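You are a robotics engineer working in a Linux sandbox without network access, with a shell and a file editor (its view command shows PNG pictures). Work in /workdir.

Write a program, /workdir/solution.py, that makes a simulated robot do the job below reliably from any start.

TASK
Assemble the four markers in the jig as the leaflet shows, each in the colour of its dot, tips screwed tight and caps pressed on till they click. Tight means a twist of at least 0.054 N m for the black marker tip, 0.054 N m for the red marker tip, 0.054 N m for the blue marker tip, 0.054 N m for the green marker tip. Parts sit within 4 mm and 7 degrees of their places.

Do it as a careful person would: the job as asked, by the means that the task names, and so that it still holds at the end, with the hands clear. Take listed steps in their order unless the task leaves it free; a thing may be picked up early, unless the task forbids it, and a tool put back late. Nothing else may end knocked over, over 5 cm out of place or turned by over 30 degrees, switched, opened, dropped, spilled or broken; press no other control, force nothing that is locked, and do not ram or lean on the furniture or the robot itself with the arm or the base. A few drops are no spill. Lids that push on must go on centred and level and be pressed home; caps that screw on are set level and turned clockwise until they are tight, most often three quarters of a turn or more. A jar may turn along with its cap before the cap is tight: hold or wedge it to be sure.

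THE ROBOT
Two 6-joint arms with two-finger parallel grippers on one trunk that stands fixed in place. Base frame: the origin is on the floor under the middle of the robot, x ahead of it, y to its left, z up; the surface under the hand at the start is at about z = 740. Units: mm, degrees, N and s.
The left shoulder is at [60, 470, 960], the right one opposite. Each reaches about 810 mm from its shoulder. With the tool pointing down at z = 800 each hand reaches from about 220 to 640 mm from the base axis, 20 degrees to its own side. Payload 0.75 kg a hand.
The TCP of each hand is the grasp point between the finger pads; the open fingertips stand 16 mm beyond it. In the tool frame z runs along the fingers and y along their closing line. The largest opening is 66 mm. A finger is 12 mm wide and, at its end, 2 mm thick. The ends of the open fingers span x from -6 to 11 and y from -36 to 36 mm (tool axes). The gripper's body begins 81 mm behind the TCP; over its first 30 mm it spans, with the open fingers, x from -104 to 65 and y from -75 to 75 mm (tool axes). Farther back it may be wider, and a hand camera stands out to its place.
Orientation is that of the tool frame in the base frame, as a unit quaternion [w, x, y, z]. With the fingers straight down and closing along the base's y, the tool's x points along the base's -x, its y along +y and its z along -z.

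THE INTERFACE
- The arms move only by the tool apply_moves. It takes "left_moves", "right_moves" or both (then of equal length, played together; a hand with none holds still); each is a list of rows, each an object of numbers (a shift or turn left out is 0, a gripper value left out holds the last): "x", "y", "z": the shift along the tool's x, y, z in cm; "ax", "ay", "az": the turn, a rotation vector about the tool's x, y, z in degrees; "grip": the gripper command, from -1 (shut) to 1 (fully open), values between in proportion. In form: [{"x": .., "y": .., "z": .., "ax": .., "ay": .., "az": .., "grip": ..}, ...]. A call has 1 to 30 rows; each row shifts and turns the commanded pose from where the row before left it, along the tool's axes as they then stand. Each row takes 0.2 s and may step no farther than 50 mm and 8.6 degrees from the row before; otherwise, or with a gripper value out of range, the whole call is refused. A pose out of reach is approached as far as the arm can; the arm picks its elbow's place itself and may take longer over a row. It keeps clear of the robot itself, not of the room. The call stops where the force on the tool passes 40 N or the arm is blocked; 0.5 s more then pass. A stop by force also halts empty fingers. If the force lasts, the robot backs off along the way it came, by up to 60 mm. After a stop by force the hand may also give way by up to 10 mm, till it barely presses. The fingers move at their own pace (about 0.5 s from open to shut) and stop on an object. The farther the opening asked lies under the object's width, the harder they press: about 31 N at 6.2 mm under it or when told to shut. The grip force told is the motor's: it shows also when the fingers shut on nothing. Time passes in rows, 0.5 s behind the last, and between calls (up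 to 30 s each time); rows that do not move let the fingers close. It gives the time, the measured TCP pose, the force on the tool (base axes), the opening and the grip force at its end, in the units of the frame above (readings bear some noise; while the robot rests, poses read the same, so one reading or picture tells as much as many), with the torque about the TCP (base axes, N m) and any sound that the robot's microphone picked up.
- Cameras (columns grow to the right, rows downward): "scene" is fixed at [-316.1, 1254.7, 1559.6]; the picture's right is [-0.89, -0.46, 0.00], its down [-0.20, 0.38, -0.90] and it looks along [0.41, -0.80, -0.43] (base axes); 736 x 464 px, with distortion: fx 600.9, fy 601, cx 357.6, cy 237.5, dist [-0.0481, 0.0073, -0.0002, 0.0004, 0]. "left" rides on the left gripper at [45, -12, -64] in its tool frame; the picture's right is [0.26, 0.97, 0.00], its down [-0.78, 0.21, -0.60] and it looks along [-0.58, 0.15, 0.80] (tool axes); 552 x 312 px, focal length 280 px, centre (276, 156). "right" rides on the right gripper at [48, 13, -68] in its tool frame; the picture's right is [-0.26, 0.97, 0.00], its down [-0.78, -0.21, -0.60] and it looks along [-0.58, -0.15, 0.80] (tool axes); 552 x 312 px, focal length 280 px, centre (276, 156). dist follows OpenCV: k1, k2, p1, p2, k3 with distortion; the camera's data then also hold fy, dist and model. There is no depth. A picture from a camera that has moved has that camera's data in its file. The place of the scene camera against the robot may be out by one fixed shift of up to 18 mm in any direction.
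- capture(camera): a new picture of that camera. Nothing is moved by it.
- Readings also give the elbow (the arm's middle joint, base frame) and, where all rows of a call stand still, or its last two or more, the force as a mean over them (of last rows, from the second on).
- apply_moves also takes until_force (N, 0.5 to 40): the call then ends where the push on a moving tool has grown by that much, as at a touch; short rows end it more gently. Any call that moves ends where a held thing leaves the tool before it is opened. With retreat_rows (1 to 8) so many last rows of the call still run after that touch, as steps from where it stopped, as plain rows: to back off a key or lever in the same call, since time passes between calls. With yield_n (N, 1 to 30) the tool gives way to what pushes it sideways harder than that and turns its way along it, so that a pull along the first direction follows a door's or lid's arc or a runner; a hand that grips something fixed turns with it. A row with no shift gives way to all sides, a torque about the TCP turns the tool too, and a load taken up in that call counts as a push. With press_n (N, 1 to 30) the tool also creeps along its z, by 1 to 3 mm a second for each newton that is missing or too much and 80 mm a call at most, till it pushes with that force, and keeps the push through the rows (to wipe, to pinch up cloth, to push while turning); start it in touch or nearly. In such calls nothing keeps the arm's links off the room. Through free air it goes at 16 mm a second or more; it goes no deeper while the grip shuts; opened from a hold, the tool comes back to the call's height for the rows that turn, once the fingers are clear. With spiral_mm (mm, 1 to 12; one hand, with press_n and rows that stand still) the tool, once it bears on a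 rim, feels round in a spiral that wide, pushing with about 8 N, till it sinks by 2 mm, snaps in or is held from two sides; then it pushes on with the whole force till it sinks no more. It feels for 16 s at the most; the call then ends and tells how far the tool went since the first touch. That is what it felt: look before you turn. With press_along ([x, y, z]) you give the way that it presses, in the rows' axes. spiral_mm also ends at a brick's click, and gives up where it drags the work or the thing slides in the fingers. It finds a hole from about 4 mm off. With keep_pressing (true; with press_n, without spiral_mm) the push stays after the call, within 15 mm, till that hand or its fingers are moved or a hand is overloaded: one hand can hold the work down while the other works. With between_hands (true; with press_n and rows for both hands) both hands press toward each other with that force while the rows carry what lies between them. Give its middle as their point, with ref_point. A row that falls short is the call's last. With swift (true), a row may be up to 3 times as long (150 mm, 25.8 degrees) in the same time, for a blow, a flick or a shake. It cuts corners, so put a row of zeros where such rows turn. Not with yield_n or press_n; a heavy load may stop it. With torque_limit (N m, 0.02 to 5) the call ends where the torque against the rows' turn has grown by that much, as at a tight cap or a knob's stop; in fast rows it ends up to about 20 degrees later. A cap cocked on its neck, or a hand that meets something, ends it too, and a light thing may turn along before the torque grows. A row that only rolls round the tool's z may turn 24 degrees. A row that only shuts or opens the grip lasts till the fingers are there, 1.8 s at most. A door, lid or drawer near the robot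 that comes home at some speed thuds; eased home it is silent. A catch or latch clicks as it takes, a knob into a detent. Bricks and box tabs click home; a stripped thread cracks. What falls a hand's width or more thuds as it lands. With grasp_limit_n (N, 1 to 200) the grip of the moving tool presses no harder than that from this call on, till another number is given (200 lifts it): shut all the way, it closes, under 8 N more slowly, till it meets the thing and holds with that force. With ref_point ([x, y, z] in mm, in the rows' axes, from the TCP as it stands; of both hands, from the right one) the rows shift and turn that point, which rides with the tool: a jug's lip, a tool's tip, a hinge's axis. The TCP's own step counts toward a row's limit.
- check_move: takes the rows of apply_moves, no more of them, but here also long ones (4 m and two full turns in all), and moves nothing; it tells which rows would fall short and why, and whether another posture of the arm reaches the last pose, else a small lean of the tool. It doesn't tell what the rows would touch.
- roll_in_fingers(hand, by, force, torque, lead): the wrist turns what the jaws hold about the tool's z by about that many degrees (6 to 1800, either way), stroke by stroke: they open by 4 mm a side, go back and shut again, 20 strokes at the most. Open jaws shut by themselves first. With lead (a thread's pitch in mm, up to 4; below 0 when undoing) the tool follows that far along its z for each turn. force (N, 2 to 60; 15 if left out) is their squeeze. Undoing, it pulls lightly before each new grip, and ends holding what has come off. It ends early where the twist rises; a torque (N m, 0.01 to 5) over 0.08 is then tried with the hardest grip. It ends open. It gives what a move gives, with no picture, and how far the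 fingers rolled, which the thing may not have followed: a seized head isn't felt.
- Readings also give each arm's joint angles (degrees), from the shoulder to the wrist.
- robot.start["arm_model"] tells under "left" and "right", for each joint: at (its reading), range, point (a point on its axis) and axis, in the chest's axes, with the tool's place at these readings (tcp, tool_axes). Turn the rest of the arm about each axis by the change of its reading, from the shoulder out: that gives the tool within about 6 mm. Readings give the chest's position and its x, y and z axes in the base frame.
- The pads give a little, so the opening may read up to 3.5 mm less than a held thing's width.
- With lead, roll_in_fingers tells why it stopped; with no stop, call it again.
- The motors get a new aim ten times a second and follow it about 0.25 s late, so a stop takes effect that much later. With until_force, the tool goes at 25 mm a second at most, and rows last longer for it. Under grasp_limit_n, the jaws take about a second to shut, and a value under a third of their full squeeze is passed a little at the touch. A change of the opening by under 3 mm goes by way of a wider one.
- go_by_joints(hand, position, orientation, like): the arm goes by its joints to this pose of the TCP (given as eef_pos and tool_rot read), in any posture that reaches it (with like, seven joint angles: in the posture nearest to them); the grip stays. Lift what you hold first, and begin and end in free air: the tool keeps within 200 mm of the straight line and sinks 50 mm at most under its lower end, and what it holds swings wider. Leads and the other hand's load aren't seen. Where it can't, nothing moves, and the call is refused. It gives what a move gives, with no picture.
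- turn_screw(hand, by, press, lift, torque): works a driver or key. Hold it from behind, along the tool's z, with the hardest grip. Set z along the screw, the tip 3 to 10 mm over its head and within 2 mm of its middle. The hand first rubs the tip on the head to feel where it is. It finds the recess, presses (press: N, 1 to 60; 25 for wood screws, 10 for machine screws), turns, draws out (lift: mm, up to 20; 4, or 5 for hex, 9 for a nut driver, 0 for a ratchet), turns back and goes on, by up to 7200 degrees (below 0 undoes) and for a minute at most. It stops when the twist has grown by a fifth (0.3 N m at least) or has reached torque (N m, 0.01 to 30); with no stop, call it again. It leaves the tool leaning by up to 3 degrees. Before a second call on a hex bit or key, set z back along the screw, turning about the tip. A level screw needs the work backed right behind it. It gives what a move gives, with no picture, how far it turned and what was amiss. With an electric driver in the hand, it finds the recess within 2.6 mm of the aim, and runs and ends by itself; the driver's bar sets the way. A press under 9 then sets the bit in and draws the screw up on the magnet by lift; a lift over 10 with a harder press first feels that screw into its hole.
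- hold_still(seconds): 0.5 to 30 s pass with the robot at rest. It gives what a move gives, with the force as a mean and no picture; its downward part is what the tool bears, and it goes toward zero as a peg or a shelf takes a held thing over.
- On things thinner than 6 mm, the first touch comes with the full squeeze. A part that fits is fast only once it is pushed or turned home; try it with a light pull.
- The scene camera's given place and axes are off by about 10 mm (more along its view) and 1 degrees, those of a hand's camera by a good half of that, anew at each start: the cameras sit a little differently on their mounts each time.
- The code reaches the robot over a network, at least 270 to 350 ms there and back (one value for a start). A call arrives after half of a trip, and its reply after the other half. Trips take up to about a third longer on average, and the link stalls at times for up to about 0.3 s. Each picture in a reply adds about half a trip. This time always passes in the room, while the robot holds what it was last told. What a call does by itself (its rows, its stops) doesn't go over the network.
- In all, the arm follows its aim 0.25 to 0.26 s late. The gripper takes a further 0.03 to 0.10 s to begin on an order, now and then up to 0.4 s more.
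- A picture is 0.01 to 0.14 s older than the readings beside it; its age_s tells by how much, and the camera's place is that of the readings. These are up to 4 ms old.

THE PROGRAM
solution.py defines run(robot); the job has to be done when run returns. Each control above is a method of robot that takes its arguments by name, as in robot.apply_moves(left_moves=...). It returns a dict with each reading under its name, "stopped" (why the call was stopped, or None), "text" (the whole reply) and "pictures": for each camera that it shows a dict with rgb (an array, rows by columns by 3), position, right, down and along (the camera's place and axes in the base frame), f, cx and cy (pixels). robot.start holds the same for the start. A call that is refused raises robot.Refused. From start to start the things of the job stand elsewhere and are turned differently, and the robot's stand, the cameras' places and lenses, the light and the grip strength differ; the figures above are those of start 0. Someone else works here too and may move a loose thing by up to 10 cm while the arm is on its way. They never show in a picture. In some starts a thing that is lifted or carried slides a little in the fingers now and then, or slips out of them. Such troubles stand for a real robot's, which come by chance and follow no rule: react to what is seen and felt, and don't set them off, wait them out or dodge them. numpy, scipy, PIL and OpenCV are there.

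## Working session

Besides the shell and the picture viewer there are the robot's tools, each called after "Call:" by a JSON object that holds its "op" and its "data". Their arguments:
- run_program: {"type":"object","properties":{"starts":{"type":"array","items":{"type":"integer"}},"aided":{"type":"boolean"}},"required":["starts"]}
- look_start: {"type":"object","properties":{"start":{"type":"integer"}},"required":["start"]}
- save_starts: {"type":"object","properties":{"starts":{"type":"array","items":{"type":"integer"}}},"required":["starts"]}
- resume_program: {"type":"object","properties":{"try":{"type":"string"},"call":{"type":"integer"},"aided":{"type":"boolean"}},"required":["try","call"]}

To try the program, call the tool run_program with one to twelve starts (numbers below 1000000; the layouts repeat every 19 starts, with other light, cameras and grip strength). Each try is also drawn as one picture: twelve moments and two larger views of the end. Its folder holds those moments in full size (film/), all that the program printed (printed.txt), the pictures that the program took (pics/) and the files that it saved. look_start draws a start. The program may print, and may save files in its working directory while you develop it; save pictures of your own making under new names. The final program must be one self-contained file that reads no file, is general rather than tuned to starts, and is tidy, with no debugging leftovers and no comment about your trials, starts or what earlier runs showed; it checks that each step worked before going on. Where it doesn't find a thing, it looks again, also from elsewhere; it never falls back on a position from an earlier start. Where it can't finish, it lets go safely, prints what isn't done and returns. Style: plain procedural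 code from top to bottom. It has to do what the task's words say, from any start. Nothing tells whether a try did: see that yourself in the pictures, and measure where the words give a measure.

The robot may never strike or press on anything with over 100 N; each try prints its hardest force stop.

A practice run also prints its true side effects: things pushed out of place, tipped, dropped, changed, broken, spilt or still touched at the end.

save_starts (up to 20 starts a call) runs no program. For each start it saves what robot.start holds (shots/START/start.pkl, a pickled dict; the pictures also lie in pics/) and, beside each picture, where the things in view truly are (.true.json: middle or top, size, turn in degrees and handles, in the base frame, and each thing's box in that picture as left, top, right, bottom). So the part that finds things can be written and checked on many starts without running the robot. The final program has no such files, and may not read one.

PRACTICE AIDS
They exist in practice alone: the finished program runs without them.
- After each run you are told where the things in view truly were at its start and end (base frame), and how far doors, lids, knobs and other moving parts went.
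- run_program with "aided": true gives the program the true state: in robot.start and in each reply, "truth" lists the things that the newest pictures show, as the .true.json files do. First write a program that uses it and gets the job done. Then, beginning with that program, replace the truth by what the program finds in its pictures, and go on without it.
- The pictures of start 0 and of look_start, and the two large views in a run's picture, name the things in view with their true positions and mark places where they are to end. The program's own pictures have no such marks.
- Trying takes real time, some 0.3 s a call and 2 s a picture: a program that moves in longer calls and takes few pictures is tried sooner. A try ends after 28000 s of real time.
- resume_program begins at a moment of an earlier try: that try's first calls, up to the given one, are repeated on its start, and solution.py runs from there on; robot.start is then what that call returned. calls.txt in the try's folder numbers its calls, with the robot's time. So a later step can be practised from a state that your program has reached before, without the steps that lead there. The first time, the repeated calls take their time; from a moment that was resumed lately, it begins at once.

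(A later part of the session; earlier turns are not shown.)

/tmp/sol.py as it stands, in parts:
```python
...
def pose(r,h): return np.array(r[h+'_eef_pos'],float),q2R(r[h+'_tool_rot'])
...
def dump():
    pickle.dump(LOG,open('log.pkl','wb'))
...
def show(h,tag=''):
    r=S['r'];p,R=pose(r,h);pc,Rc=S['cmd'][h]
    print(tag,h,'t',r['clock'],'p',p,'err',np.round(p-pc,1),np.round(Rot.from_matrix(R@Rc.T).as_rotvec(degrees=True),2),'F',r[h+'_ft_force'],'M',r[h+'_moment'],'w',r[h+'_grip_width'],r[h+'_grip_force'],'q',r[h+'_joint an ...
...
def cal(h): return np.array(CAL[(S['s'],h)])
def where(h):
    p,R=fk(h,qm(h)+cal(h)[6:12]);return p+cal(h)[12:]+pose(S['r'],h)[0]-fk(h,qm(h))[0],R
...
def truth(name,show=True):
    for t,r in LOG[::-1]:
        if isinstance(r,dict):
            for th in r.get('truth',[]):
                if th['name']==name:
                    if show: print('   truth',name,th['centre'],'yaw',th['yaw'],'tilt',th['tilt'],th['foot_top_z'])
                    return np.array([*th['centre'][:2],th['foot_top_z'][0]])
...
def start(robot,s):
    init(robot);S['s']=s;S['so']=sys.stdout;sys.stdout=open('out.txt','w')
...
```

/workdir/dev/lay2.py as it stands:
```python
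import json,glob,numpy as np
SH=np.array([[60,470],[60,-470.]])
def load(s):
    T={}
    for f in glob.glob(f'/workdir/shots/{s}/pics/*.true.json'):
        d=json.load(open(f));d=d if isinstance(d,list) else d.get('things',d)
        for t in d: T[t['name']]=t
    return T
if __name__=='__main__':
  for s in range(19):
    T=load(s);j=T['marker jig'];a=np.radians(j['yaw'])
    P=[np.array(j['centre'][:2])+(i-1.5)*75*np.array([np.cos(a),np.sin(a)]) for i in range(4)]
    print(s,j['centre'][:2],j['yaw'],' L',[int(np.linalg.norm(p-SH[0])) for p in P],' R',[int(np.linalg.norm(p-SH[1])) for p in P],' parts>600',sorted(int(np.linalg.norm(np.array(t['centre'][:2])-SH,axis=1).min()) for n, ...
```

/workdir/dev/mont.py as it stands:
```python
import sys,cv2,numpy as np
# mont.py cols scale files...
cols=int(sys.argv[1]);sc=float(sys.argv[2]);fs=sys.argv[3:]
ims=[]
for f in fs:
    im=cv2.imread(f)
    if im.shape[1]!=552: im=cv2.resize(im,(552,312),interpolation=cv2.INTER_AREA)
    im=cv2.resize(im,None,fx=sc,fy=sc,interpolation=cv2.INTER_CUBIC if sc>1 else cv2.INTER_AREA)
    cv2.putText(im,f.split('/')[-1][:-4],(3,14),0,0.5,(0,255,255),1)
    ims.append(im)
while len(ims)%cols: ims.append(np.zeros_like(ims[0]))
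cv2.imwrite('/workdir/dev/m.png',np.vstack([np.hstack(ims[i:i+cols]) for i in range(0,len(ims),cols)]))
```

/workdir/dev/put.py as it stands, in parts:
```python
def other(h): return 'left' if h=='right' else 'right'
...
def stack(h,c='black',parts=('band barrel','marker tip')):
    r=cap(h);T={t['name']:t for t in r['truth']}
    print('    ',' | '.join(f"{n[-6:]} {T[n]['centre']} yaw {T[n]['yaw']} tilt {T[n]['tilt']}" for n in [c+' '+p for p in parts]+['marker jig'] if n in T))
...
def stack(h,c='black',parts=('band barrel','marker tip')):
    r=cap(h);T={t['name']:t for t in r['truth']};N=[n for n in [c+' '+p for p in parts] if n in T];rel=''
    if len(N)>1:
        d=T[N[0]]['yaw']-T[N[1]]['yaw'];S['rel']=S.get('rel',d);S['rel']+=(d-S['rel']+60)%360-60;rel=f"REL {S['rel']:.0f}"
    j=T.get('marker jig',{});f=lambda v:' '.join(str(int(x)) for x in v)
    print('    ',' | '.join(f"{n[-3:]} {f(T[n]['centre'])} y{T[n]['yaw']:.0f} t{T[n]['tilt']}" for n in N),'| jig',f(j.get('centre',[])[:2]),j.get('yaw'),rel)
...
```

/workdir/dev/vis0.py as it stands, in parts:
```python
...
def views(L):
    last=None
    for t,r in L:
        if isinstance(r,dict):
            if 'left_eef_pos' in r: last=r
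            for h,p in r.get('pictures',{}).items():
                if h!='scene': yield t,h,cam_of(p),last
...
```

View /workdir/dev/m.png

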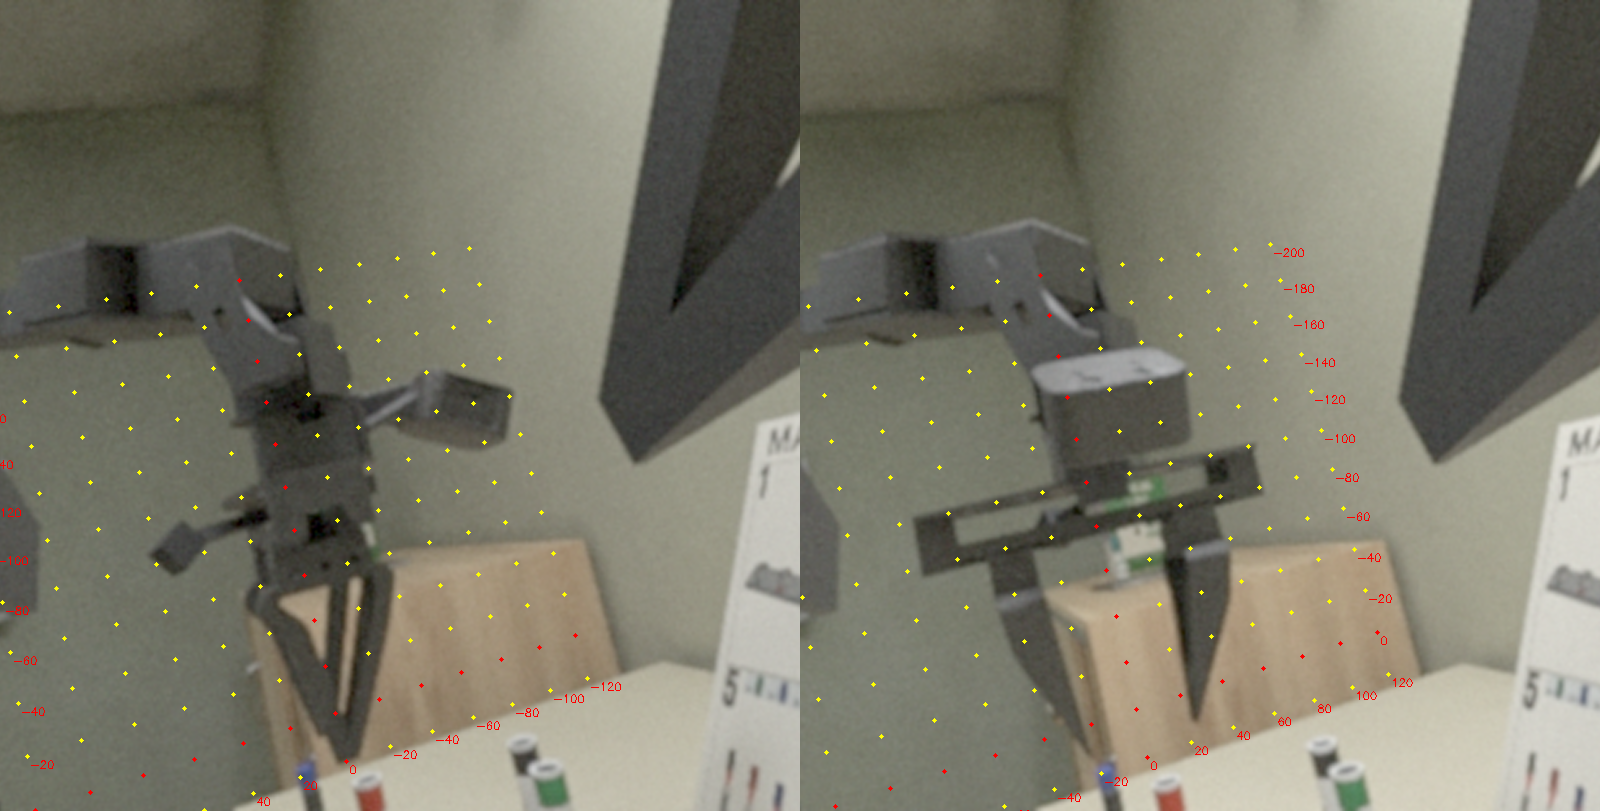

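```bash
cd /workdir; cat > dev/lay3.py <<'E'
from lay2 import *
import pickle
ALL={s:load(s) for s in range(19)}
for f in glob.glob('/workdir/runs/0[01][57]_*/log.pkl'):
    if '015_' in f: continue
    s=int(f.split('start')[1].split('/')[0])%19
    for t,r in pickle.load(open(f,'rb')):
        if isinstance(r,dict):
            for th in r.get('truth',[]): ALL[s].setdefault(th['name'],th)
pickle.dump(ALL,open('/workdir/dev/truth.pkl','wb'))
print(sorted({n for T in ALL.values() for n in T if n.split()[0] not in ('red','blue','green','black')}))
for s,T in ALL.items():
    o=f'{s} n{len(T)}'
    for n,t in T.items():
        if 'leaf' in n:
            a=np.radians(t['yaw']);R=np.array([[np.cos(a),-np.sin(a)],[np.sin(a),np.cos(a)]])
            P=[((np.array(u['centre'][:2])-t['centre'][:2])@R).round().astype(int).tolist() for m,u in T.items() if m.split()[0] in ('red','blue','green','black')]
            o+=f" leaf {t['centre']} {t['size']} {t['yaw']} {t['tilt']} near {[p for p in P if abs(p[0])<t['size'][0]/2+100 and abs(p[1])<t['size'][1]/2+60]}"
    print(o.replace('.0',''))
print([(n,t['size']) for n,t in ALL[3].items() if 'rack' in n])
E
python3 dev/lay3.py
```

```text
['marker jig']
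0 n16
1 n16
2 n16
3 n16
4 n16
5 n16
6 n16
7 n16
8 n16
9 n16
10 n16
11 n16
12 n16
13 n16
14 n16
15 n17
16 n16
17 n16
18 n16
[]
```

```bash
cd /workdir; python3 - <<'E'
import pickle,glob
T={}
for f in glob.glob('/workdir/runs/0*/log.pkl'):
    for t,r in pickle.load(open(f,'rb')):
        if isinstance(r,dict):
            for th in r.get('truth',[]):
                if th['name'].split()[0] not in ('red','blue','green','black') and 'jig' not in th['name']: T[f.split('start')[1].split('/')[0],th['name']]=th
for k,v in T.items(): print(k,v)
E
python3 dev/mont.py 3 0.7 shots/4/pics/000_scene.png shots/2/pics/000_scene.png shots/11/pics/000_scene.png shots/7/pics/000_scene.png shots/10/pics/000_scene.png shots/15/pics/000_scene.png
```

```text
('3', 'barrel rack') {'name': 'barrel rack', 'centre': [401.0, 325.0, 749.0], 'size': [220.0, 110.0, 18.0], 'yaw': -93.0, 'tilt': 0, 'foot_top_z': [740.0, 758.0]}
('3', 'marker leaflet') {'name': 'marker leaflet', 'centre': [695.0, 7.0, 873.0], 'size': [420.0, 193.0, 265.0], 'yaw': -95.0, 'tilt': 0, 'foot_top_z': [740.0, 1005.0]}
('3', 'tip rack') {'name': 'tip rack', 'centre': [450.0, -295.0, 749.0], 'size': [220.0, 110.0, 18.0], 'yaw': -90.0, 'tilt': 0, 'foot_top_z': [740.0, 758.0]}
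```

View /workdir/dev/m.png

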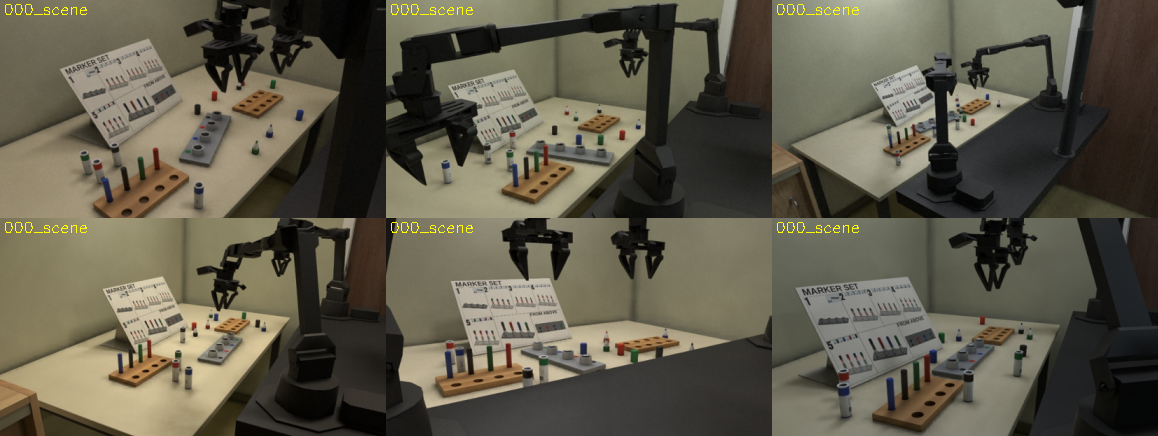

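```bash
mkdir -p /workdir/src; cd /workdir; cat > src/a_head.py <<'E'
"""Assemble four markers in their jig: barrels, ink cores, screwed tips, pressed caps.

Lengths are in mm and angles in degrees. A thing is a dict with its kind, its colour, the
middle of its foot "o" and its axes "R", whose z runs from the foot to the top.
"""
import cv2
import numpy as np
from scipy.optimize import minimize
from scipy.spatial.transform import Rotation

# ---------------------------------------------------------------- the kit

TABLE = 740.0
UP = np.array([0.0, 0.0, 1.0])
COLOURS = ("black", "red", "blue", "green")
PARTS = ("barrel", "core", "tip", "cap")

# Outlines of the round bodies as (height, radius, paint of the stretch that begins here).
AIR, INK, WHITE, GREY, DARK = range(5)
PROFILE = {
    "barrel": [(0, 0, INK), (0, 10.6, INK), (1.2, 10.9, WHITE), (56.2, 10.9, INK),
               (75.2, 10.9, WHITE), (78, 11.0, WHITE), (78, 7.7, DARK), (4, 7.5, DARK), (4, 0, AIR)],
    "core": [(0, 0, INK), (0, 6.9, INK), (86, 6.9, INK), (86, 0, AIR)],
    "tip": [(0, 0, DARK), (0, 10.7, INK), (19.9, 10.7, INK), (19.9, 8.0, WHITE), (28, 8.1, WHITE),
            (43.7, 3.0, INK), (52, 1.6, INK), (52, 0, AIR)],
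    "cap": [(0, 0, INK), (0, 11.3, INK), (41, 11.1, INK), (41, 0, AIR)],
    "socket": [(16, 17, GREY), (42.4, 17, WHITE), (42.4, 12.8, DARK), (16, 11.5, DARK), (16, 0, AIR)],
    "dot": [(16.6, 8.4, INK), (16.6, 0, AIR)],
}
LENGTH = {"barrel": 78, "core": 86, "tip": 52, "cap": 41, "socket": 42, "dot": 17}
RADIUS = {"barrel": 11, "core": 7, "tip": 10.6, "cap": 11.5, "socket": 17, "dot": 8.4}
SOCKET_PITCH = 75.0
DOT_OFFSET = -31.1
RACK_FLOOR = 6.0

# Places that tell the kinds apart, as (across, toward the camera, height): in the ink, free of
# ink (below it, above it, to either side) and in plain white or grey.
PROBES = {
    "barrel": ([(a, b, z) for z in (66, 61, 70) for a, b in ((0, 11), (-6, 9), (6, 9))],
               [[(a, 12, 50) for a in (-4, 0, 4)], [(a, 9.4, 78) for a in (-3, 0, 3)],
                [(-15, 4, z) for z in (60, 66, 72)], [(15, 4, z) for z in (60, 66, 72)]],
               [(a, 9, z) for z in (12, 30, 48) for a in (-5, 5)] + [(-9.4, 0, 78), (9.4, 0, 78)]),
    "core": ([(a, 0, z) for z in (50, 20, 35, 65, 82) for a in (0, -3, 3)],
             [[(a, 11, -3) for a in (-3, 0, 3)], [(a, -10, 90) for a in (-3, 0, 3)],
              [(-10, 0, z) for z in (25, 50, 75)], [(10, 0, z) for z in (25, 50, 75)]], []),
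    "tip": ([(a, b, z) for z in (11, 6, 16) for a, b in ((0, 10), (-6, 8), (6, 8))],
            [[(a, 14, -3) for a in (-4, 0, 4)], [(a, 5, 29) for a in (-2, 0, 2)],
             [(-14.5, 2, z) for z in (4, 10, 16)], [(14.5, 2, z) for z in (4, 10, 16)]],
            [(a, 5, z) for z in (27, 33) for a in (-3, 0, 3)]),
    "cap": ([(a, b, z) for b, z in ((0, 20), (7, 3), (3, 12), (-3, 29), (-7, 38)) for a in (0, -7, 7)],
            [[(a, 14.5, -3) for a in (-4, 0, 4)], [(a, -14.5, 44) for a in (-4, 0, 4)],
             [(-15, 0, z) for z in (8, 20, 33)], [(15, 0, z) for z in (8, 20, 33)]], []),
    "dot": ([(a, b, 16.6) for a, b in ((0, 0), (-5, 0), (5, 0), (0, -5), (0, 5))],
            [[(a, b, 16.6)] * 3 for a, b in ((0, 12.5), (0, -12.5), (-12, 0), (12, 0))],
            [(a, b, 16.6) for a in (-9, 9) for b in (-9, 9)]),
}

# ---------------------------------------------------------------- the robot

SIDE = {"left": 1, "right": -1}
UPPER_ARM, FOREARM, HAND = 305.9, 300.0, 199.8
# A finger's edges as the hand camera sees them; y counts from the inner face of its tip.
FINGER_EDGES = np.array([[(14.1, 16.6, -16.2), (7.7, 2.5, 16)], [(7.7, 0, 16), (-2.1, 0, 16.1)],
                         [(-2.1, 0, 16.1), (-17.5, 4.3, -26.2)]])
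FINGER_ROOT = np.array([(x, y, z) for x in (-30, 24) for y in (6, 28) for z in (-44, -58)])
# How far off may be: the camera's place and turn on the hand, the joints' zeros, the arm's foot.
CALIBRATION_SPREAD = np.array([6, 6, 6, 0.5, 0.5, 0.5, 2, 0.7, 0.7, 5, 1.5, 4, 3, 3, 3])

ARMS = {"left": {}, "right": {}}
THINGS = {}
NOW = {}

E
cat > src/b_kin.py <<'E'

# ---------------------------------------------------------------- geometry and kinematics

def unit(v):
    return v / (np.linalg.norm(v, axis=-1, keepdims=True) + 1e-12)


def turn(*vector):
    return Rotation.from_rotvec(vector, degrees=True).as_matrix()


def angle_between(a, b):
    return np.degrees(np.arccos(np.clip(a @ b, -1, 1)))


def tool_axes(heading, tilt):
    """Fingers down, leaning toward the heading by the tilt, closing level."""
    return turn(0, 0, heading) @ turn(0, 180 - tilt, 0)


def forward(hand, q):
    upper = turn(0, 0, q[0]) @ turn(0, q[1], 0)
    fore = upper @ turn(0, q[2], 0)
    R = fore @ turn(0, 0, q[3]) @ turn(0, q[4], 0) @ turn(0, 0, q[5])
    return ARMS[hand]["shoulder"] + UPPER_ARM * upper[:, 2] + FOREARM * fore[:, 2] + HAND * R[:, 2], R


def inverse(hand, p, R):
    """Joint angles for a tool pose; a pose out of reach comes out with a straight elbow."""
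    wrist = p - HAND * R[:, 2] - ARMS[hand]["shoulder"]
    elbow = np.arccos(np.clip((wrist @ wrist - UPPER_ARM ** 2 - FOREARM ** 2) / (2 * UPPER_ARM * FOREARM), -1, 1))
    lean = (np.arctan2(np.hypot(*wrist[:2]), wrist[2])
            - np.arctan2(FOREARM * np.sin(elbow), UPPER_ARM + FOREARM * np.cos(elbow)))
    q = np.degrees([np.arctan2(wrist[1], wrist[0]), lean, elbow])
    W = (turn(0, 0, q[0]) @ turn(0, q[1] + q[2], 0)).T @ R
    rolls = np.degrees([np.arctan2(W[1, 2], W[0, 2]), np.arctan2(W[2, 1], -W[2, 0])])
    return np.r_[q, rolls[0], angle_between(W[:, 2], UP), rolls[1]]


def true_pose(hand, q):
    """Where the tool truly is when the motors read q."""
    calibration = ARMS[hand]["calibration"]
    p, R = forward(hand, q + calibration[6:12])
    return p + calibration[12:], R


def joints_for(hand, p, R):
    """What the motors have to read for the tool to be truly at this pose."""
    calibration = ARMS[hand]["calibration"]
    return inverse(hand, p - calibration[12:], R) - calibration[6:12]


def read_pose(hand):
    w, x, y, z = NOW["reading"][hand + "_tool_rot"]
    return np.array(NOW["reading"][hand + "_eef_pos"], float), Rotation.from_quat([x, y, z, w]).as_matrix()


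def joints(hand):
    return inverse(hand, *read_pose(hand))


def tool(hand):
    return true_pose(hand, joints(hand))


def opening(hand):
    return NOW["reading"][hand + "_grip_width"]

E
cat > src/c_vis.py <<'E'

# ---------------------------------------------------------------- pictures

def camera_pose(picture):
    axes = np.array([picture["right"], picture["down"], picture["along"]]).T
    return np.array(picture["position"], float), Rotation.from_matrix(axes).as_matrix()


def on_the_hand(view):
    """The view with its camera's place given in the tool frame."""
    arm = ARMS[view["hand"]]
    p, R = arm["mount"]
    return dict(view, p=p + arm["calibration"][:3], R=turn(*arm["calibration"][3:6]) @ R)


def place_camera(view):
    """Work out where the camera truly was and which pixels its fingers hide."""
    local = on_the_hand(view)
    p, R = view["tool"] = true_pose(view["hand"], view["q"])
    view["p"], view["R"] = p + R @ local["p"], R @ local["R"]
    free = np.ones(view["rgb"].shape[:2], np.float32)
    for side in (-1, 1):
        corners = (np.vstack([*FINGER_EDGES, FINGER_ROOT]) + [0, view["opening"] / 2, 0]) * [1, side, 1]
        cv2.fillConvexPoly(free, cv2.convexHull(project(local, corners).round().astype(np.int32)), 0)
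    view["free"] = cv2.erode(free, np.ones((7, 7)), borderType=cv2.BORDER_CONSTANT, borderValue=0)


def make_view(hand, picture):
    mount_p, mount_R = ARMS[hand]["mount"]
    p, R = camera_pose(picture)
    R = R @ mount_R.T
    rgb = np.asarray(picture["rgb"], np.float32)
    view = dict(hand=hand, q=inverse(hand, p - R @ mount_p, R), opening=opening(hand), f=picture["f"],
                centre=np.array([picture["cx"], picture["cy"]]) - 0.5, rgb=cv2.GaussianBlur(rgb, (0, 0), 0.7),
                light=cv2.GaussianBlur(((rgb / 255 + 0.055) / 1.055) ** 2.4, (0, 0), 0.7))
    place_camera(view)
    return view


def table_colour(views):
    """The colour that the bare table has in these pictures of one camera."""
    spots = table_grid(20, TABLE, (280, 600), (-480, 480))
    seen = np.vstack([sample(v["rgb"], project(v, spots))[sample(v["free"], project(v, spots)) > 0.9] for v in views])
    return np.median(seen[seen[:, 1] > np.median(seen[:, 1])], axis=0)


def sort_colours(view):
    """Rate each pixel for every paint from 0 to 1, judged against the table's colour."""
    level = (view["rgb"] + 8) / (ARMS[view["hand"]]["table"] + 8)
    red, blue = np.log(level[..., 0] / level[..., 1]), np.log(level[..., 2] / level[..., 1])
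    bright = level.max(axis=2)
    like = dict(red=(red + 0.5 * blue - 0.25) / 0.35,
                green=np.minimum(-red - 0.15, 0.35 - blue) / 0.2,
                blue=(blue - 0.42) / 0.3,
                black=np.minimum((0.5 - bright) / 0.2, (0.55 - np.hypot(1.5 * red, blue - 0.1)) / 0.2),
                plain=np.minimum.reduce([(blue - 0.02) / 0.08, (0.6 - blue) / 0.15, (bright - 0.2) / 0.15]),
                table=np.minimum((0.13 - np.hypot(red, blue)) / 0.06, (bright - 0.4) / 0.2))
    view["like"] = {name: np.clip(value, 0, 1).astype(np.float32) for name, value in like.items()}


def project(view, points):
    local = (points - view["p"]) @ view["R"]
    return local[..., :2] / np.maximum(local[..., 2:], 1) * view["f"] + view["centre"]


def sample(image, pixels):
    flat = np.clip(pixels, -5, 5000).reshape(-1, 2).astype(np.float32)
    grid = np.resize(flat, (len(flat) // 1024 + 1, 1024, 2))
    values = cv2.remap(image, grid, None, cv2.INTER_LINEAR, borderMode=cv2.BORDER_REPLICATE)
    return values.reshape(-1, *image.shape[2:])[:len(flat)].reshape(pixels.shape[:-1] + image.shape[2:])


def table_grid(step, z, x_range=(200, 820), y_range=(-720, 720)):
    x, y = np.meshgrid(np.arange(*x_range, step), np.arange(*y_range, step))
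    return np.c_[x.ravel(), y.ravel(), np.full(x.size, z)]


# ---------------------------------------------------------------- finding things

def rate(views, kind, colour, feet, axis=UP):
    """How well a body with its foot at each of these places agrees with the views, 0 to 1."""
    ink, clear, plain = PROBES[kind]
    probes = np.vstack([ink, *clear] + ([plain] if plain else []))
    total, weights = np.zeros(len(feet)), np.zeros(len(feet))
    for view in views:
        across = np.cross(axis, unit(view["p"] - feet - axis * ink[0][2]))
        axes = np.stack(np.broadcast_arrays(unit(across), np.cross(unit(across), axis), axis), axis=1)
        pixels = project(view, feet[:, None] + probes @ axes)
        like = sample(view["like"][colour], pixels)
        score = like[:, :len(ink)].mean(axis=1) ** 2
        score *= (1 - 0.8 * like[:, len(ink):len(ink) + 12].reshape(-1, 4, 3).mean(axis=2)).prod(axis=1)
        if plain:
            score *= 0.2 + 0.8 * sample(view["like"]["plain"], pixels[:, -len(plain):]).mean(axis=1)
        weight = (sample(view["free"], pixels).mean(axis=1) > 0.9) * (0.1 + np.linalg.norm(across, axis=1))
        total += weight * score
        weights += weight
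    return total / (weights + 0.05 * min(len(views), 6))


def best_places(views, kind, colour, feet, axis=UP, count=1):
    """The best of these places for a body, as (rating, foot), no two of them close together."""
    middles = feet + axis * PROBES[kind][0][0][2]
    inked = np.zeros(len(feet), bool)
    for view in views:
        pixels = project(view, middles + PROBES[kind][0][0][1] * unit(np.cross(np.cross(axis, view["p"] - middles), axis)))
        inked |= sample(view["like"][colour] * view["free"], pixels) > 0.5
    feet = np.vstack([feet[:1], feet[inked]])
    ratings = rate(views, kind, colour, feet, axis)
    found = []
    for _ in range(count):
        found.append((ratings.max(), feet[ratings.argmax()]))
        ratings = ratings * (np.linalg.norm(feet - found[-1][1], axis=1) > 20)
    return found


def new_thing(kind, colour, foot, R=np.eye(3)):
    return dict(kind=kind, colour=colour, o=np.array(foot, float), R=R)


def bodies_of(thing):
    """The round bodies that make up a thing."""
    if thing["kind"] != "jig":
        return [thing]
    return [new_thing(kind, colour, thing["o"] + thing["R"] @ [(i - 1.5) * SOCKET_PITCH, y, 0], thing["R"])
            for kind, y in (("socket", 0), ("dot", DOT_OFFSET)) for i, colour in enumerate(COLOURS)]


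def share(views, paint, points):
    """How much each point shows this paint, as a mean over the views that see it."""
    total, weights = 0, 1e-3
    for view in views:
        pixels = project(view, points)
        free = sample(view["free"], pixels)
        total, weights = total + free * sample(view["like"][paint], pixels), weights + free
    return total / weights


def find_jig(views):
    """The jig, from its row of dots and its grey plate; None if it does not show."""
    turns = np.array([turn(0, 0, yaw) for yaw in np.arange(0, 360, 1.0)])
    dots = np.array([[(i - 1.5) * SOCKET_PITCH, DOT_OFFSET, 0] for i in range(4)])
    plate = np.array([(x, y, 16) for x in (-140, -75, 0, 75, 140) for y in (-36, 0, 36)])
    best, jig = 0.15, None
    for dot, colour in list(zip(dots, COLOURS))[1:]:
        for _, foot in best_places(views, "dot", colour, table_grid(3, TABLE), count=3):
            middles = foot - turns @ dot
            rating = np.mean([rate(views, "dot", c, middles + turns @ d) for d, c in zip(dots, COLOURS)], axis=0)
            rating *= share(views, "plain", middles[:, None] + plate @ turns.transpose(0, 2, 1)).mean(axis=1) ** 2
            if rating.max() > best:
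                best, jig = rating.max(), new_thing("jig", None, middles[rating.argmax()], turns[rating.argmax()])
    return jig


# ---------------------------------------------------------------- measuring by edges

def paints_seen(view, bodies, pixels):
    """Cast a ray through each pixel: the paint that it meets first, and on which body."""
    rays = np.c_[(pixels - view["centre"]) / view["f"], np.ones(len(pixels))] @ view["R"].T
    nearest, paint, owner = np.full(len(rays), np.inf), np.full(len(rays), AIR), np.full(len(rays), -1)
    for index, body in enumerate(bodies):
        eye, d = (view["p"] - body["o"]) @ body["R"], rays @ body["R"] + 1e-9
        dd, de, ee = (d[:, :2] ** 2).sum(axis=1), d[:, :2] @ eye[:2], eye[:2] @ eye[:2]
        profile = PROFILE[body["kind"]]
        for (z0, r0, surface), (z1, r1, _) in zip(profile, profile[1:]):
            if z0 == z1:
                t = (z0 - eye[2]) / d[:, 2]
                squared = dd * t * t + 2 * de * t + ee
                hits = [(t, (squared - r0 ** 2) * (squared - r1 ** 2) <= 0)]
            else:
                slope = (r1 - r0) / (z1 - z0)
                r = r0 + slope * (eye[2] - z0)
                a, b = dd - (slope * d[:, 2]) ** 2, de - r * slope * d[:, 2]
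                root = np.sqrt(np.maximum(b * b - a * (ee - r * r), 0))
                hits = [(t, (root > 0) & (abs(eye[2] + t * d[:, 2] - (z0 + z1) / 2) <= abs(z1 - z0) / 2))
                        for t in ((-b - root) / a, (-b + root) / a)]
            for t, hit in hits:
                hit &= (t > 0) & (t < nearest)
                nearest[hit], paint[hit], owner[hit] = t[hit], surface, index
    return paint, owner


def outline(view, body):
    """Points on a body's rings and flanks, each with the way that the line runs there."""
    eye = (view["p"] - body["o"]) @ body["R"]
    profile = PROFILE[body["kind"]]
    points, ways = [], []
    for (z0, r0, _), (z1, r1, _) in zip(profile, profile[1:]):
        a = np.linspace(0, 2 * np.pi, int(r0 * 4), endpoint=False)
        points.append(np.c_[r0 * np.cos(a), r0 * np.sin(a), z0 + 0 * a])
        ways.append(np.c_[-np.sin(a), np.cos(a), 0 * a])
        grazing = (r0 + (r1 - r0) / max(z1 - z0, 1) * (eye[2] - z0)) / (np.hypot(*eye[:2]) + 1e-9)
        if z1 > z0 + 2 and abs(grazing) < 1:
            for a in np.arctan2(eye[1], eye[0]) + np.array([-1, 1]) * np.arccos(grazing):
                ends = [np.array([r * np.cos(a), r * np.sin(a), z]) for z, r in ((z0, r0), (z1, r1))]
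                points.append(np.linspace(*ends, int((z1 - z0) / 2) + 3)[1:-1])
                ways.append(np.tile(unit(ends[1] - ends[0]), (len(points[-1]), 1)))
    return np.vstack(points) @ body["R"].T + body["o"], np.vstack(ways) @ body["R"].T


def pixel_gradient(view, points, normals):
    """How many pixels each point moves along its normal for a mm along each axis."""
    local = (points - view["p"]) @ view["R"]
    along = -(normals * local[:, :2]).sum(axis=1) / local[:, 2]
    return (np.c_[normals, along] * view["f"] / local[:, 2:]) @ view["R"].T


def nearest_step(view, pixels, normals, reach, rise):
    """Along each normal, the offset of the likeliest edge and its weight; rise rates the step."""
    t = np.arange(-reach - 2, reach + 2.01, 0.5)
    lines = pixels[:, None] + t[:, None] * normals[:, None]
    light = sample(view["light"], lines)
    steep = np.linalg.norm(light[:, 6:-2] - light[:, 2:-6], axis=2)
    level = rise(lines)
    rating = np.clip(level[:, 8:] - level[:, :-8], 0, 1) * sample(view["free"], lines[:, 4:-4])
    before, here, after = steep[:, :-2], steep[:, 1:-1], steep[:, 2:]
    rating, t = rating[:, 1:-1] * ((here >= before) & (here > after)), t[5:-5]
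    best = np.arange(len(pixels)), np.argmax(rating * here ** 0.25 * np.exp(-0.5 * (t / reach) ** 2), axis=1)
    nudge = np.clip(0.5 * (before - after)[best] / ((before - 2 * here + after)[best] - 1e-9), -1, 1)
    return t[best[1]] + 0.5 * nudge, np.where(rating[best] > 0.25, rating[best], 0)


def measure_edges(view, thing, others, reach):
    """Where a thing's visible edges lie in a view: points, gradients, offsets and weights."""
    own = bodies_of(thing)
    bodies = own + [body for other in others for body in bodies_of(other)]
    points, ways = (np.vstack(column) for column in zip(*[outline(view, body) for body in own]))
    pixels = project(view, points)
    normals = unit(project(view, points + 0.1 * ways) - pixels)[:, ::-1] * [1, -1]
    shown = (sample(view["free"], pixels) > 0.9) & (points[:, 2] > thing.get("hidden_below", 0))
    points, pixels, normals = points[shown], pixels[shown], normals[shown]
    beside = np.vstack([pixels + step * normals for step in (-2, -0.2, 0.2, 2)])
    paint, owner = (seen.reshape(4, -1) for seen in paints_seen(view, bodies, beside))
    clean = (paint[0] == paint[1]) & (paint[1] != paint[2]) & (paint[2] == paint[3])
    clean &= ((owner[1:3] >= 0) & (owner[1:3] < len(own))).any(axis=0)
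    points, pixels, normals, paint, owner = points[clean], pixels[clean], normals[clean], paint[1:3, clean], owner[1:3, clean]
    colour = np.array([body["colour"] for body in bodies])[owner]

    def rise(lines):
        shade = np.array([0, 0, 2, 0, -2])[paint]
        level = np.sign(shade[1] - shade[0])[:, None] * np.log(sample(view["rgb"], lines).mean(axis=2) + 8) / 0.3
        bare = (paint == AIR).any(axis=0) & (thing["kind"] != "jig")
        level[bare] = np.sign(shade[1] - shade[0])[bare, None] * sample(view["like"]["plain"], lines[bare])
        level[(paint == INK).any(axis=0)] = 0
        for name in COLOURS:
            inked = ((paint == INK) & (colour == name)).astype(float)
            level += (inked[1] - inked[0])[:, None] * sample(view["like"][name], lines) / 0.4
        return level

    return (points, pixel_gradient(view, points, normals), *nearest_step(view, pixels, normals, reach, rise))


def motion_gradient(points, gradient, pivot):
    """Gradient for a shift (mm) and a turn (degrees) about the pivot."""
    return np.c_[gradient, np.radians(np.cross(points - pivot, gradient))]


def robust_step(J, offsets, weights, scale, spread, strayed):
    """Least squares that shrugs off outliers and is drawn back by how far it has strayed."""
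    step = np.zeros(J.shape[1])
    pull = (4 * scale / np.maximum(spread, 1e-3)) ** 2
    for _ in range(6):
        w = weights / (1 + ((offsets - J @ step) / scale) ** 2) ** 1.5
        step = np.linalg.solve(J.T @ (w[:, None] * J) + np.diag(pull), J.T @ (w * offsets) - pull * strayed)
    return step


def shift_thing(thing, step):
    thing["o"], thing["R"] = thing["o"] + step[:3], turn(*step[3:]) @ thing["R"]


# ---------------------------------------------------------------- calibration

def finger_lines(local):
    """Points on the fingers' edges, their pixels and the normals that lead off the fingers."""
    points, normals = [], []
    for side in (-1, 1):
        for ends, count in zip((FINGER_EDGES + [0, local["opening"] / 2, 0]) * [1, side, 1], (25, 8, 25)):
            points.append(ends[0] + np.linspace(0.12, 0.9, count)[:, None] * (ends[1] - ends[0]))
            way = unit(np.diff(project(local, ends), axis=0)[0])
            normals.append(np.tile(side * way[::-1] * [-1, 1], (count, 1)))
    return np.vstack(points), project(local, np.vstack(points)), np.vstack(normals)


def finger_view(views):
    """One picture of a hand's fingers with the room washed out, and a first fit of the mount."""
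    arm = ARMS[views[0]["hand"]]
    view = dict(views[0], **{key: np.percentile([v[key] for v in views], 75, axis=0).astype(np.float32)
                             for key in ("rgb", "light")})
    view["room"] = np.clip((view["rgb"].mean(axis=2) / arm["table"].mean() - 0.25) / 0.3, 0, 1)
    for blur in (20, 10, 4):
        room = cv2.GaussianBlur(view["room"], (0, 0), blur)

        def misfit(shift):
            _, pixels, normals = finger_lines(dict(view, p=arm["mount"][0] + shift, R=arm["mount"][1]))
            return (sample(room, pixels - blur * normals) - sample(room, pixels + blur * normals)).sum()

        first = arm["calibration"][:3] + np.vstack([np.zeros(3), 3 * np.eye(3)])
        arm["calibration"][:3] = minimize(misfit, first[0], method="Nelder-Mead",
                                          options=dict(initial_simplex=first, xatol=0.1, fatol=0.1)).x
    return view


def adjust_all(views, finger_views, things, measure, scale):
    """One step that moves the arms' calibration and the things to fit all views."""
    columns = {"left": 0, "right": 15}
    blocks = []
    for view in finger_views:
        local = on_the_hand(view)
        points, pixels, normals = finger_lines(local)
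        local["free"] = np.ones_like(view["room"])
        offsets, weights = nearest_step(local, pixels, normals, 6, lambda lines: 2 * sample(view["room"], lines))
        J = np.zeros((len(points), 30 + 6 * len(things)))
        J[:, columns[view["hand"]]:][:, :6] = -motion_gradient(points, pixel_gradient(local, points, normals), local["p"])
        blocks.append((J, offsets, weights))
    for view in views:
        calibration = ARMS[view["hand"]]["calibration"]
        effect = np.zeros((6, 15))
        for k in range(15):
            calibration[k] += 0.01
            p, R = true_pose(view["hand"], view["q"])
            local = on_the_hand(view)
            effect[:3, k] = (p + R @ local["p"] - view["p"]) / 0.01
            effect[3:, k] = Rotation.from_matrix(R @ local["R"] @ view["R"].T).as_rotvec(degrees=True) / 0.01
            calibration[k] -= 0.01
        for index, thing in enumerate(things):
            points, gradient, offsets, weights = measure(view, thing)
            J = np.zeros((len(points), 30 + 6 * len(things)))
            J[:, columns[view["hand"]]:][:, :15] = -motion_gradient(points, gradient, view["p"]) @ effect
            J[:, 30 + 6 * index:][:, :6] = motion_gradient(points, gradient, thing["o"])
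            blocks.append((J, offsets, weights))
    J, offsets, weights = (np.concatenate(column) for column in zip(*blocks))
    spread = np.r_[CALIBRATION_SPREAD, CALIBRATION_SPREAD, np.tile([300, 300, 0, 0, 0, 20], len(things))]
    strayed = np.r_[ARMS["left"]["calibration"], ARMS["right"]["calibration"], np.zeros(6 * len(things))]
    step = robust_step(J, offsets, weights, scale, spread * max(1, scale / 1.5), strayed)
    for hand, first in columns.items():
        ARMS[hand]["calibration"] += step[first:first + 15]
    for thing, motion in zip(things, step[30:].reshape(-1, 6)):
        shift_thing(thing, motion)
    for view in views:
        place_camera(view)


def resting_height(kind):
    return TABLE + RACK_FLOOR * (kind == "core")


def calibrate_roughly(views, finger_views):
    """Tie the views together by the coloured parts and dots that each shows on its own."""
    marks = []
    for kind in PARTS + ("dot",):
        for colour in COLOURS[1:]:
            found = [(view, *best_places([view], kind, colour, table_grid(4, resting_height(kind)))[0]) for view in views]
            found = [(view, rating, foot) for view, rating, foot in found if rating > 0.45]
            if len(found) > 1:
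                feet = np.array([foot for _, _, foot in found])
                support = np.exp(-np.linalg.norm(feet[:, None] - feet, axis=2) / 30) @ [rating ** 2 for _, rating, _ in found]
                mark = new_thing(kind, colour, feet[support.argmax()] + UP * PROBES[kind][0][0][2])
                mark["pixels"] = {id(view): (project(view, foot + UP * PROBES[kind][0][0][2]), rating) for view, rating, foot in found}
                marks.append(mark)

    def measure(view, mark):
        pixel, rating = mark["pixels"].get(id(view), (project(view, mark["o"]), 0))
        points = np.array([mark["o"]] * 2)
        return points, pixel_gradient(view, points, np.eye(2)), pixel - project(view, mark["o"]), np.full(2, rating)

    for scale in (30, 20, 12, 8, 5, 3, 2):
        adjust_all(views, finger_views, marks, measure, scale)


def calibrate_finely(views, finger_views):
    things = list(THINGS.values())
    for reach in (5, 3, 2):
        def measure(view, thing):
            return measure_edges(view, thing, neighbours(thing), reach)

        adjust_all(views, finger_views, things, measure, reach / 3)


def neighbours(thing):
    """The things near enough to hide some of this one."""
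    return [other for other in THINGS.values() if (other["kind"], other["colour"]) != (thing["kind"], thing["colour"])
            and np.linalg.norm(other["o"] - thing["o"]) < (220 if "jig" in (thing["kind"], other["kind"]) else 130)]


def wake(robot):
    NOW.update(robot=robot, reading=robot.start)
    THINGS.clear()
    for hand, arm in ARMS.items():
        p, R = read_pose(hand)
        camera_p, camera_R = camera_pose(robot.start["pictures"][hand])
        arm.update(shoulder=np.array(robot.start["chest position"]) + [60, 470 * SIDE[hand], 0],
                   mount=((camera_p - p) @ R, R.T @ camera_R), calibration=np.zeros(15), aim=(p, R),
                   bias=np.zeros(6), held=None)

E
cat > dev/h.py <<'E'
import sys,glob,pickle,time,types
sys.path.insert(0,'/workdir/dev')
for f in sorted(glob.glob('/workdir/src/[a-x]_*.py')): exec(compile(open(f).read(),f,'exec'))
from plot import panel,sheet
np.set_printoptions(suppress=True,linewidth=220,precision=2)
def load_survey(run):
    L=pickle.load(open(f'/workdir/runs/{run}/log.pkl','rb'));wake(types.SimpleNamespace(start=L[0][1]));V=[];T={}
    for t,r in L:
        if isinstance(r,dict):
            if 'left_eef_pos' in r: NOW['reading']=r
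            if t=='cap':
                for h,p in r['pictures'].items():
                    if h!='scene': V.append(make_view(h,p))
            for th in r.get('truth',[]):
                n=th['name'].split();T.setdefault((n[-1],n[0] if len(n)>2 else None),th)
    return V,T
def draw(view,uv,k=1,good=None):
    im=cv2.resize(view['rgb'][...,::-1].clip(0,255).astype(np.uint8),None,fx=k,fy=k,interpolation=cv2.INTER_CUBIC)
    for i,p in enumerate(uv):
        if abs(p).max()<3000: cv2.circle(im,tuple(np.round(((p+.5)*k-.5)*16).astype(int).tolist()),12,(0,255,255) if good is None or good[i] else (255,0,255),-1,cv2.LINE_AA,4)
    for c in cv2.findContours((cv2.resize(view['free'],None,fx=k,fy=k)>.5).astype(np.uint8),cv2.RETR_LIST,cv2.CHAIN_APPROX_SIMPLE)[0]: cv2.polylines(im,[c],True,(255,255,0))
    return im
E
cat > dev/t1.py <<'E'
exec(open('/workdir/dev/h.py').read())
for run in sys.argv[1:]:
    t0=time.time();V,T=load_survey(run);FV=[]
    for h in ARMS:
        own=[v for v in V if v['hand']==h];ARMS[h]['table']=table_colour(own);FV.append(finger_view(own))
        for v in own: place_camera(v);sort_colours(v)
    calibrate_roughly(V,FV);c1={h:ARMS[h]['calibration'].copy() for h in ARMS};t1=time.time()
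    THINGS['jig',None]=find_jig(V);sc=[];s2=[]
    for k in PARTS:
        for c in COLOURS:
            (s,o),(sb,_)=best_places(V,k,c,table_grid(3,resting_height(k)),count=2);THINGS[k,c]=new_thing(k,c,o);sc.append(s);s2.append(sb)
            if k=='core': THINGS[k,c]['hidden_below']=TABLE+22
    t2=time.time();calibrate_finely(V,FV)
    K=[k for k in THINGS if k in T];A=np.array([THINGS[k]['o'][:2] for k in K]);B=np.array([T[k]['centre'][:2] for k in K]);g=np.linalg.norm(A-B,axis=1)<25
    a=(A[g]-A[g].mean(0))@[1,1j];b=(B[g]-B[g].mean(0))@[1,1j];r=(b*a.conj()).sum()/(abs(a)**2).sum();e=abs(a*r/abs(r)-b)
    print(run,f'time {t1-t0:.0f} {t2-t1:.0f} {time.time()-t2:.0f} wrong',[k for k,x in zip(K,g) if not x],'shift',(A-B)[g].mean(0),f'rot {np.degrees(np.angle(r)):.2f} scale {abs(r):.4f} res max {e.max():.1f}',ARMS['left']['table'].round(),ARMS['right']['table'].round())
    print('  best',np.array(sc),'\n  next',np.array(s2))
    for h in ARMS: print('  ',h[0],ARMS[h]['calibration'].round(1),'rough off',abs(ARMS[h]['calibration']-c1[h]).max().round(1))
    pickle.dump((ARMS,THINGS),open(f'/workdir/runs/{run}/cal.pkl','wb'))
E
python3 dev/t1.py 017_start21 017_start23
```

```text
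017_start21 time 2 4 1 wrong [('tip', 'blue')] shift [ 2.29 -0.69] rot 0.04 scale 0.9985 res max 1.7 [207. 194. 165.] [186. 172. 144.]
  best [0.51 0.59 0.58 0.37 0.33 0.9  0.29 0.62 0.68 0.62 0.44 0.66 0.72 0.66 0.27 0.69] 
  next [0.19 0.15 0.08 0.07 0.13 0.19 0.14 0.21 0.23 0.31 0.29 0.26 0.22 0.09 0.12 0.07]
   l [-2.8  0.7 -1.9 -0.4  0.1  0.   1.   0.3 -0.3 -3.3 -0.7  2.7  0.1  2.   2.5] rough off 2.7
   r [ 1.4  4.3 -1.7 -0.4 -0.6 -0.5 -0.1 -0.1  0.3  0.6 -1.3  0.7 -0.1 -2.   1.2] rough off 1.9
017_start23 time 2 4 1 wrong [('tip', 'blue')] shift [ 0.45 -0.38] rot -0.14 scale 0.9985 res max 0.9 [174. 162. 131.] [181. 173. 145.]
  best [0.56 0.63 0.14 0.63 0.44 0.86 0.55 0.59 0.66 0.54 0.17 0.54 0.68 0.69 0.3  0.72] 
  next [0.2  0.04 0.08 0.05 0.18 0.12 0.18 0.29 0.22 0.23 0.14 0.33 0.1  0.09 0.08 0.07]
   l [ 2.  -2.7 -6.2 -0.1  0.4  0.5  0.7 -0.2  0.  -1.7  0.7  0.8  0.3 -0.7 -0.2] rough off 0.7
   r [-0.7 -3.  -5.9  0.1  0.  -0.   1.4  0.1 -0.  -4.3 -0.6 -2.2 -0.3  0.7  0.7] rough off 0.8
```

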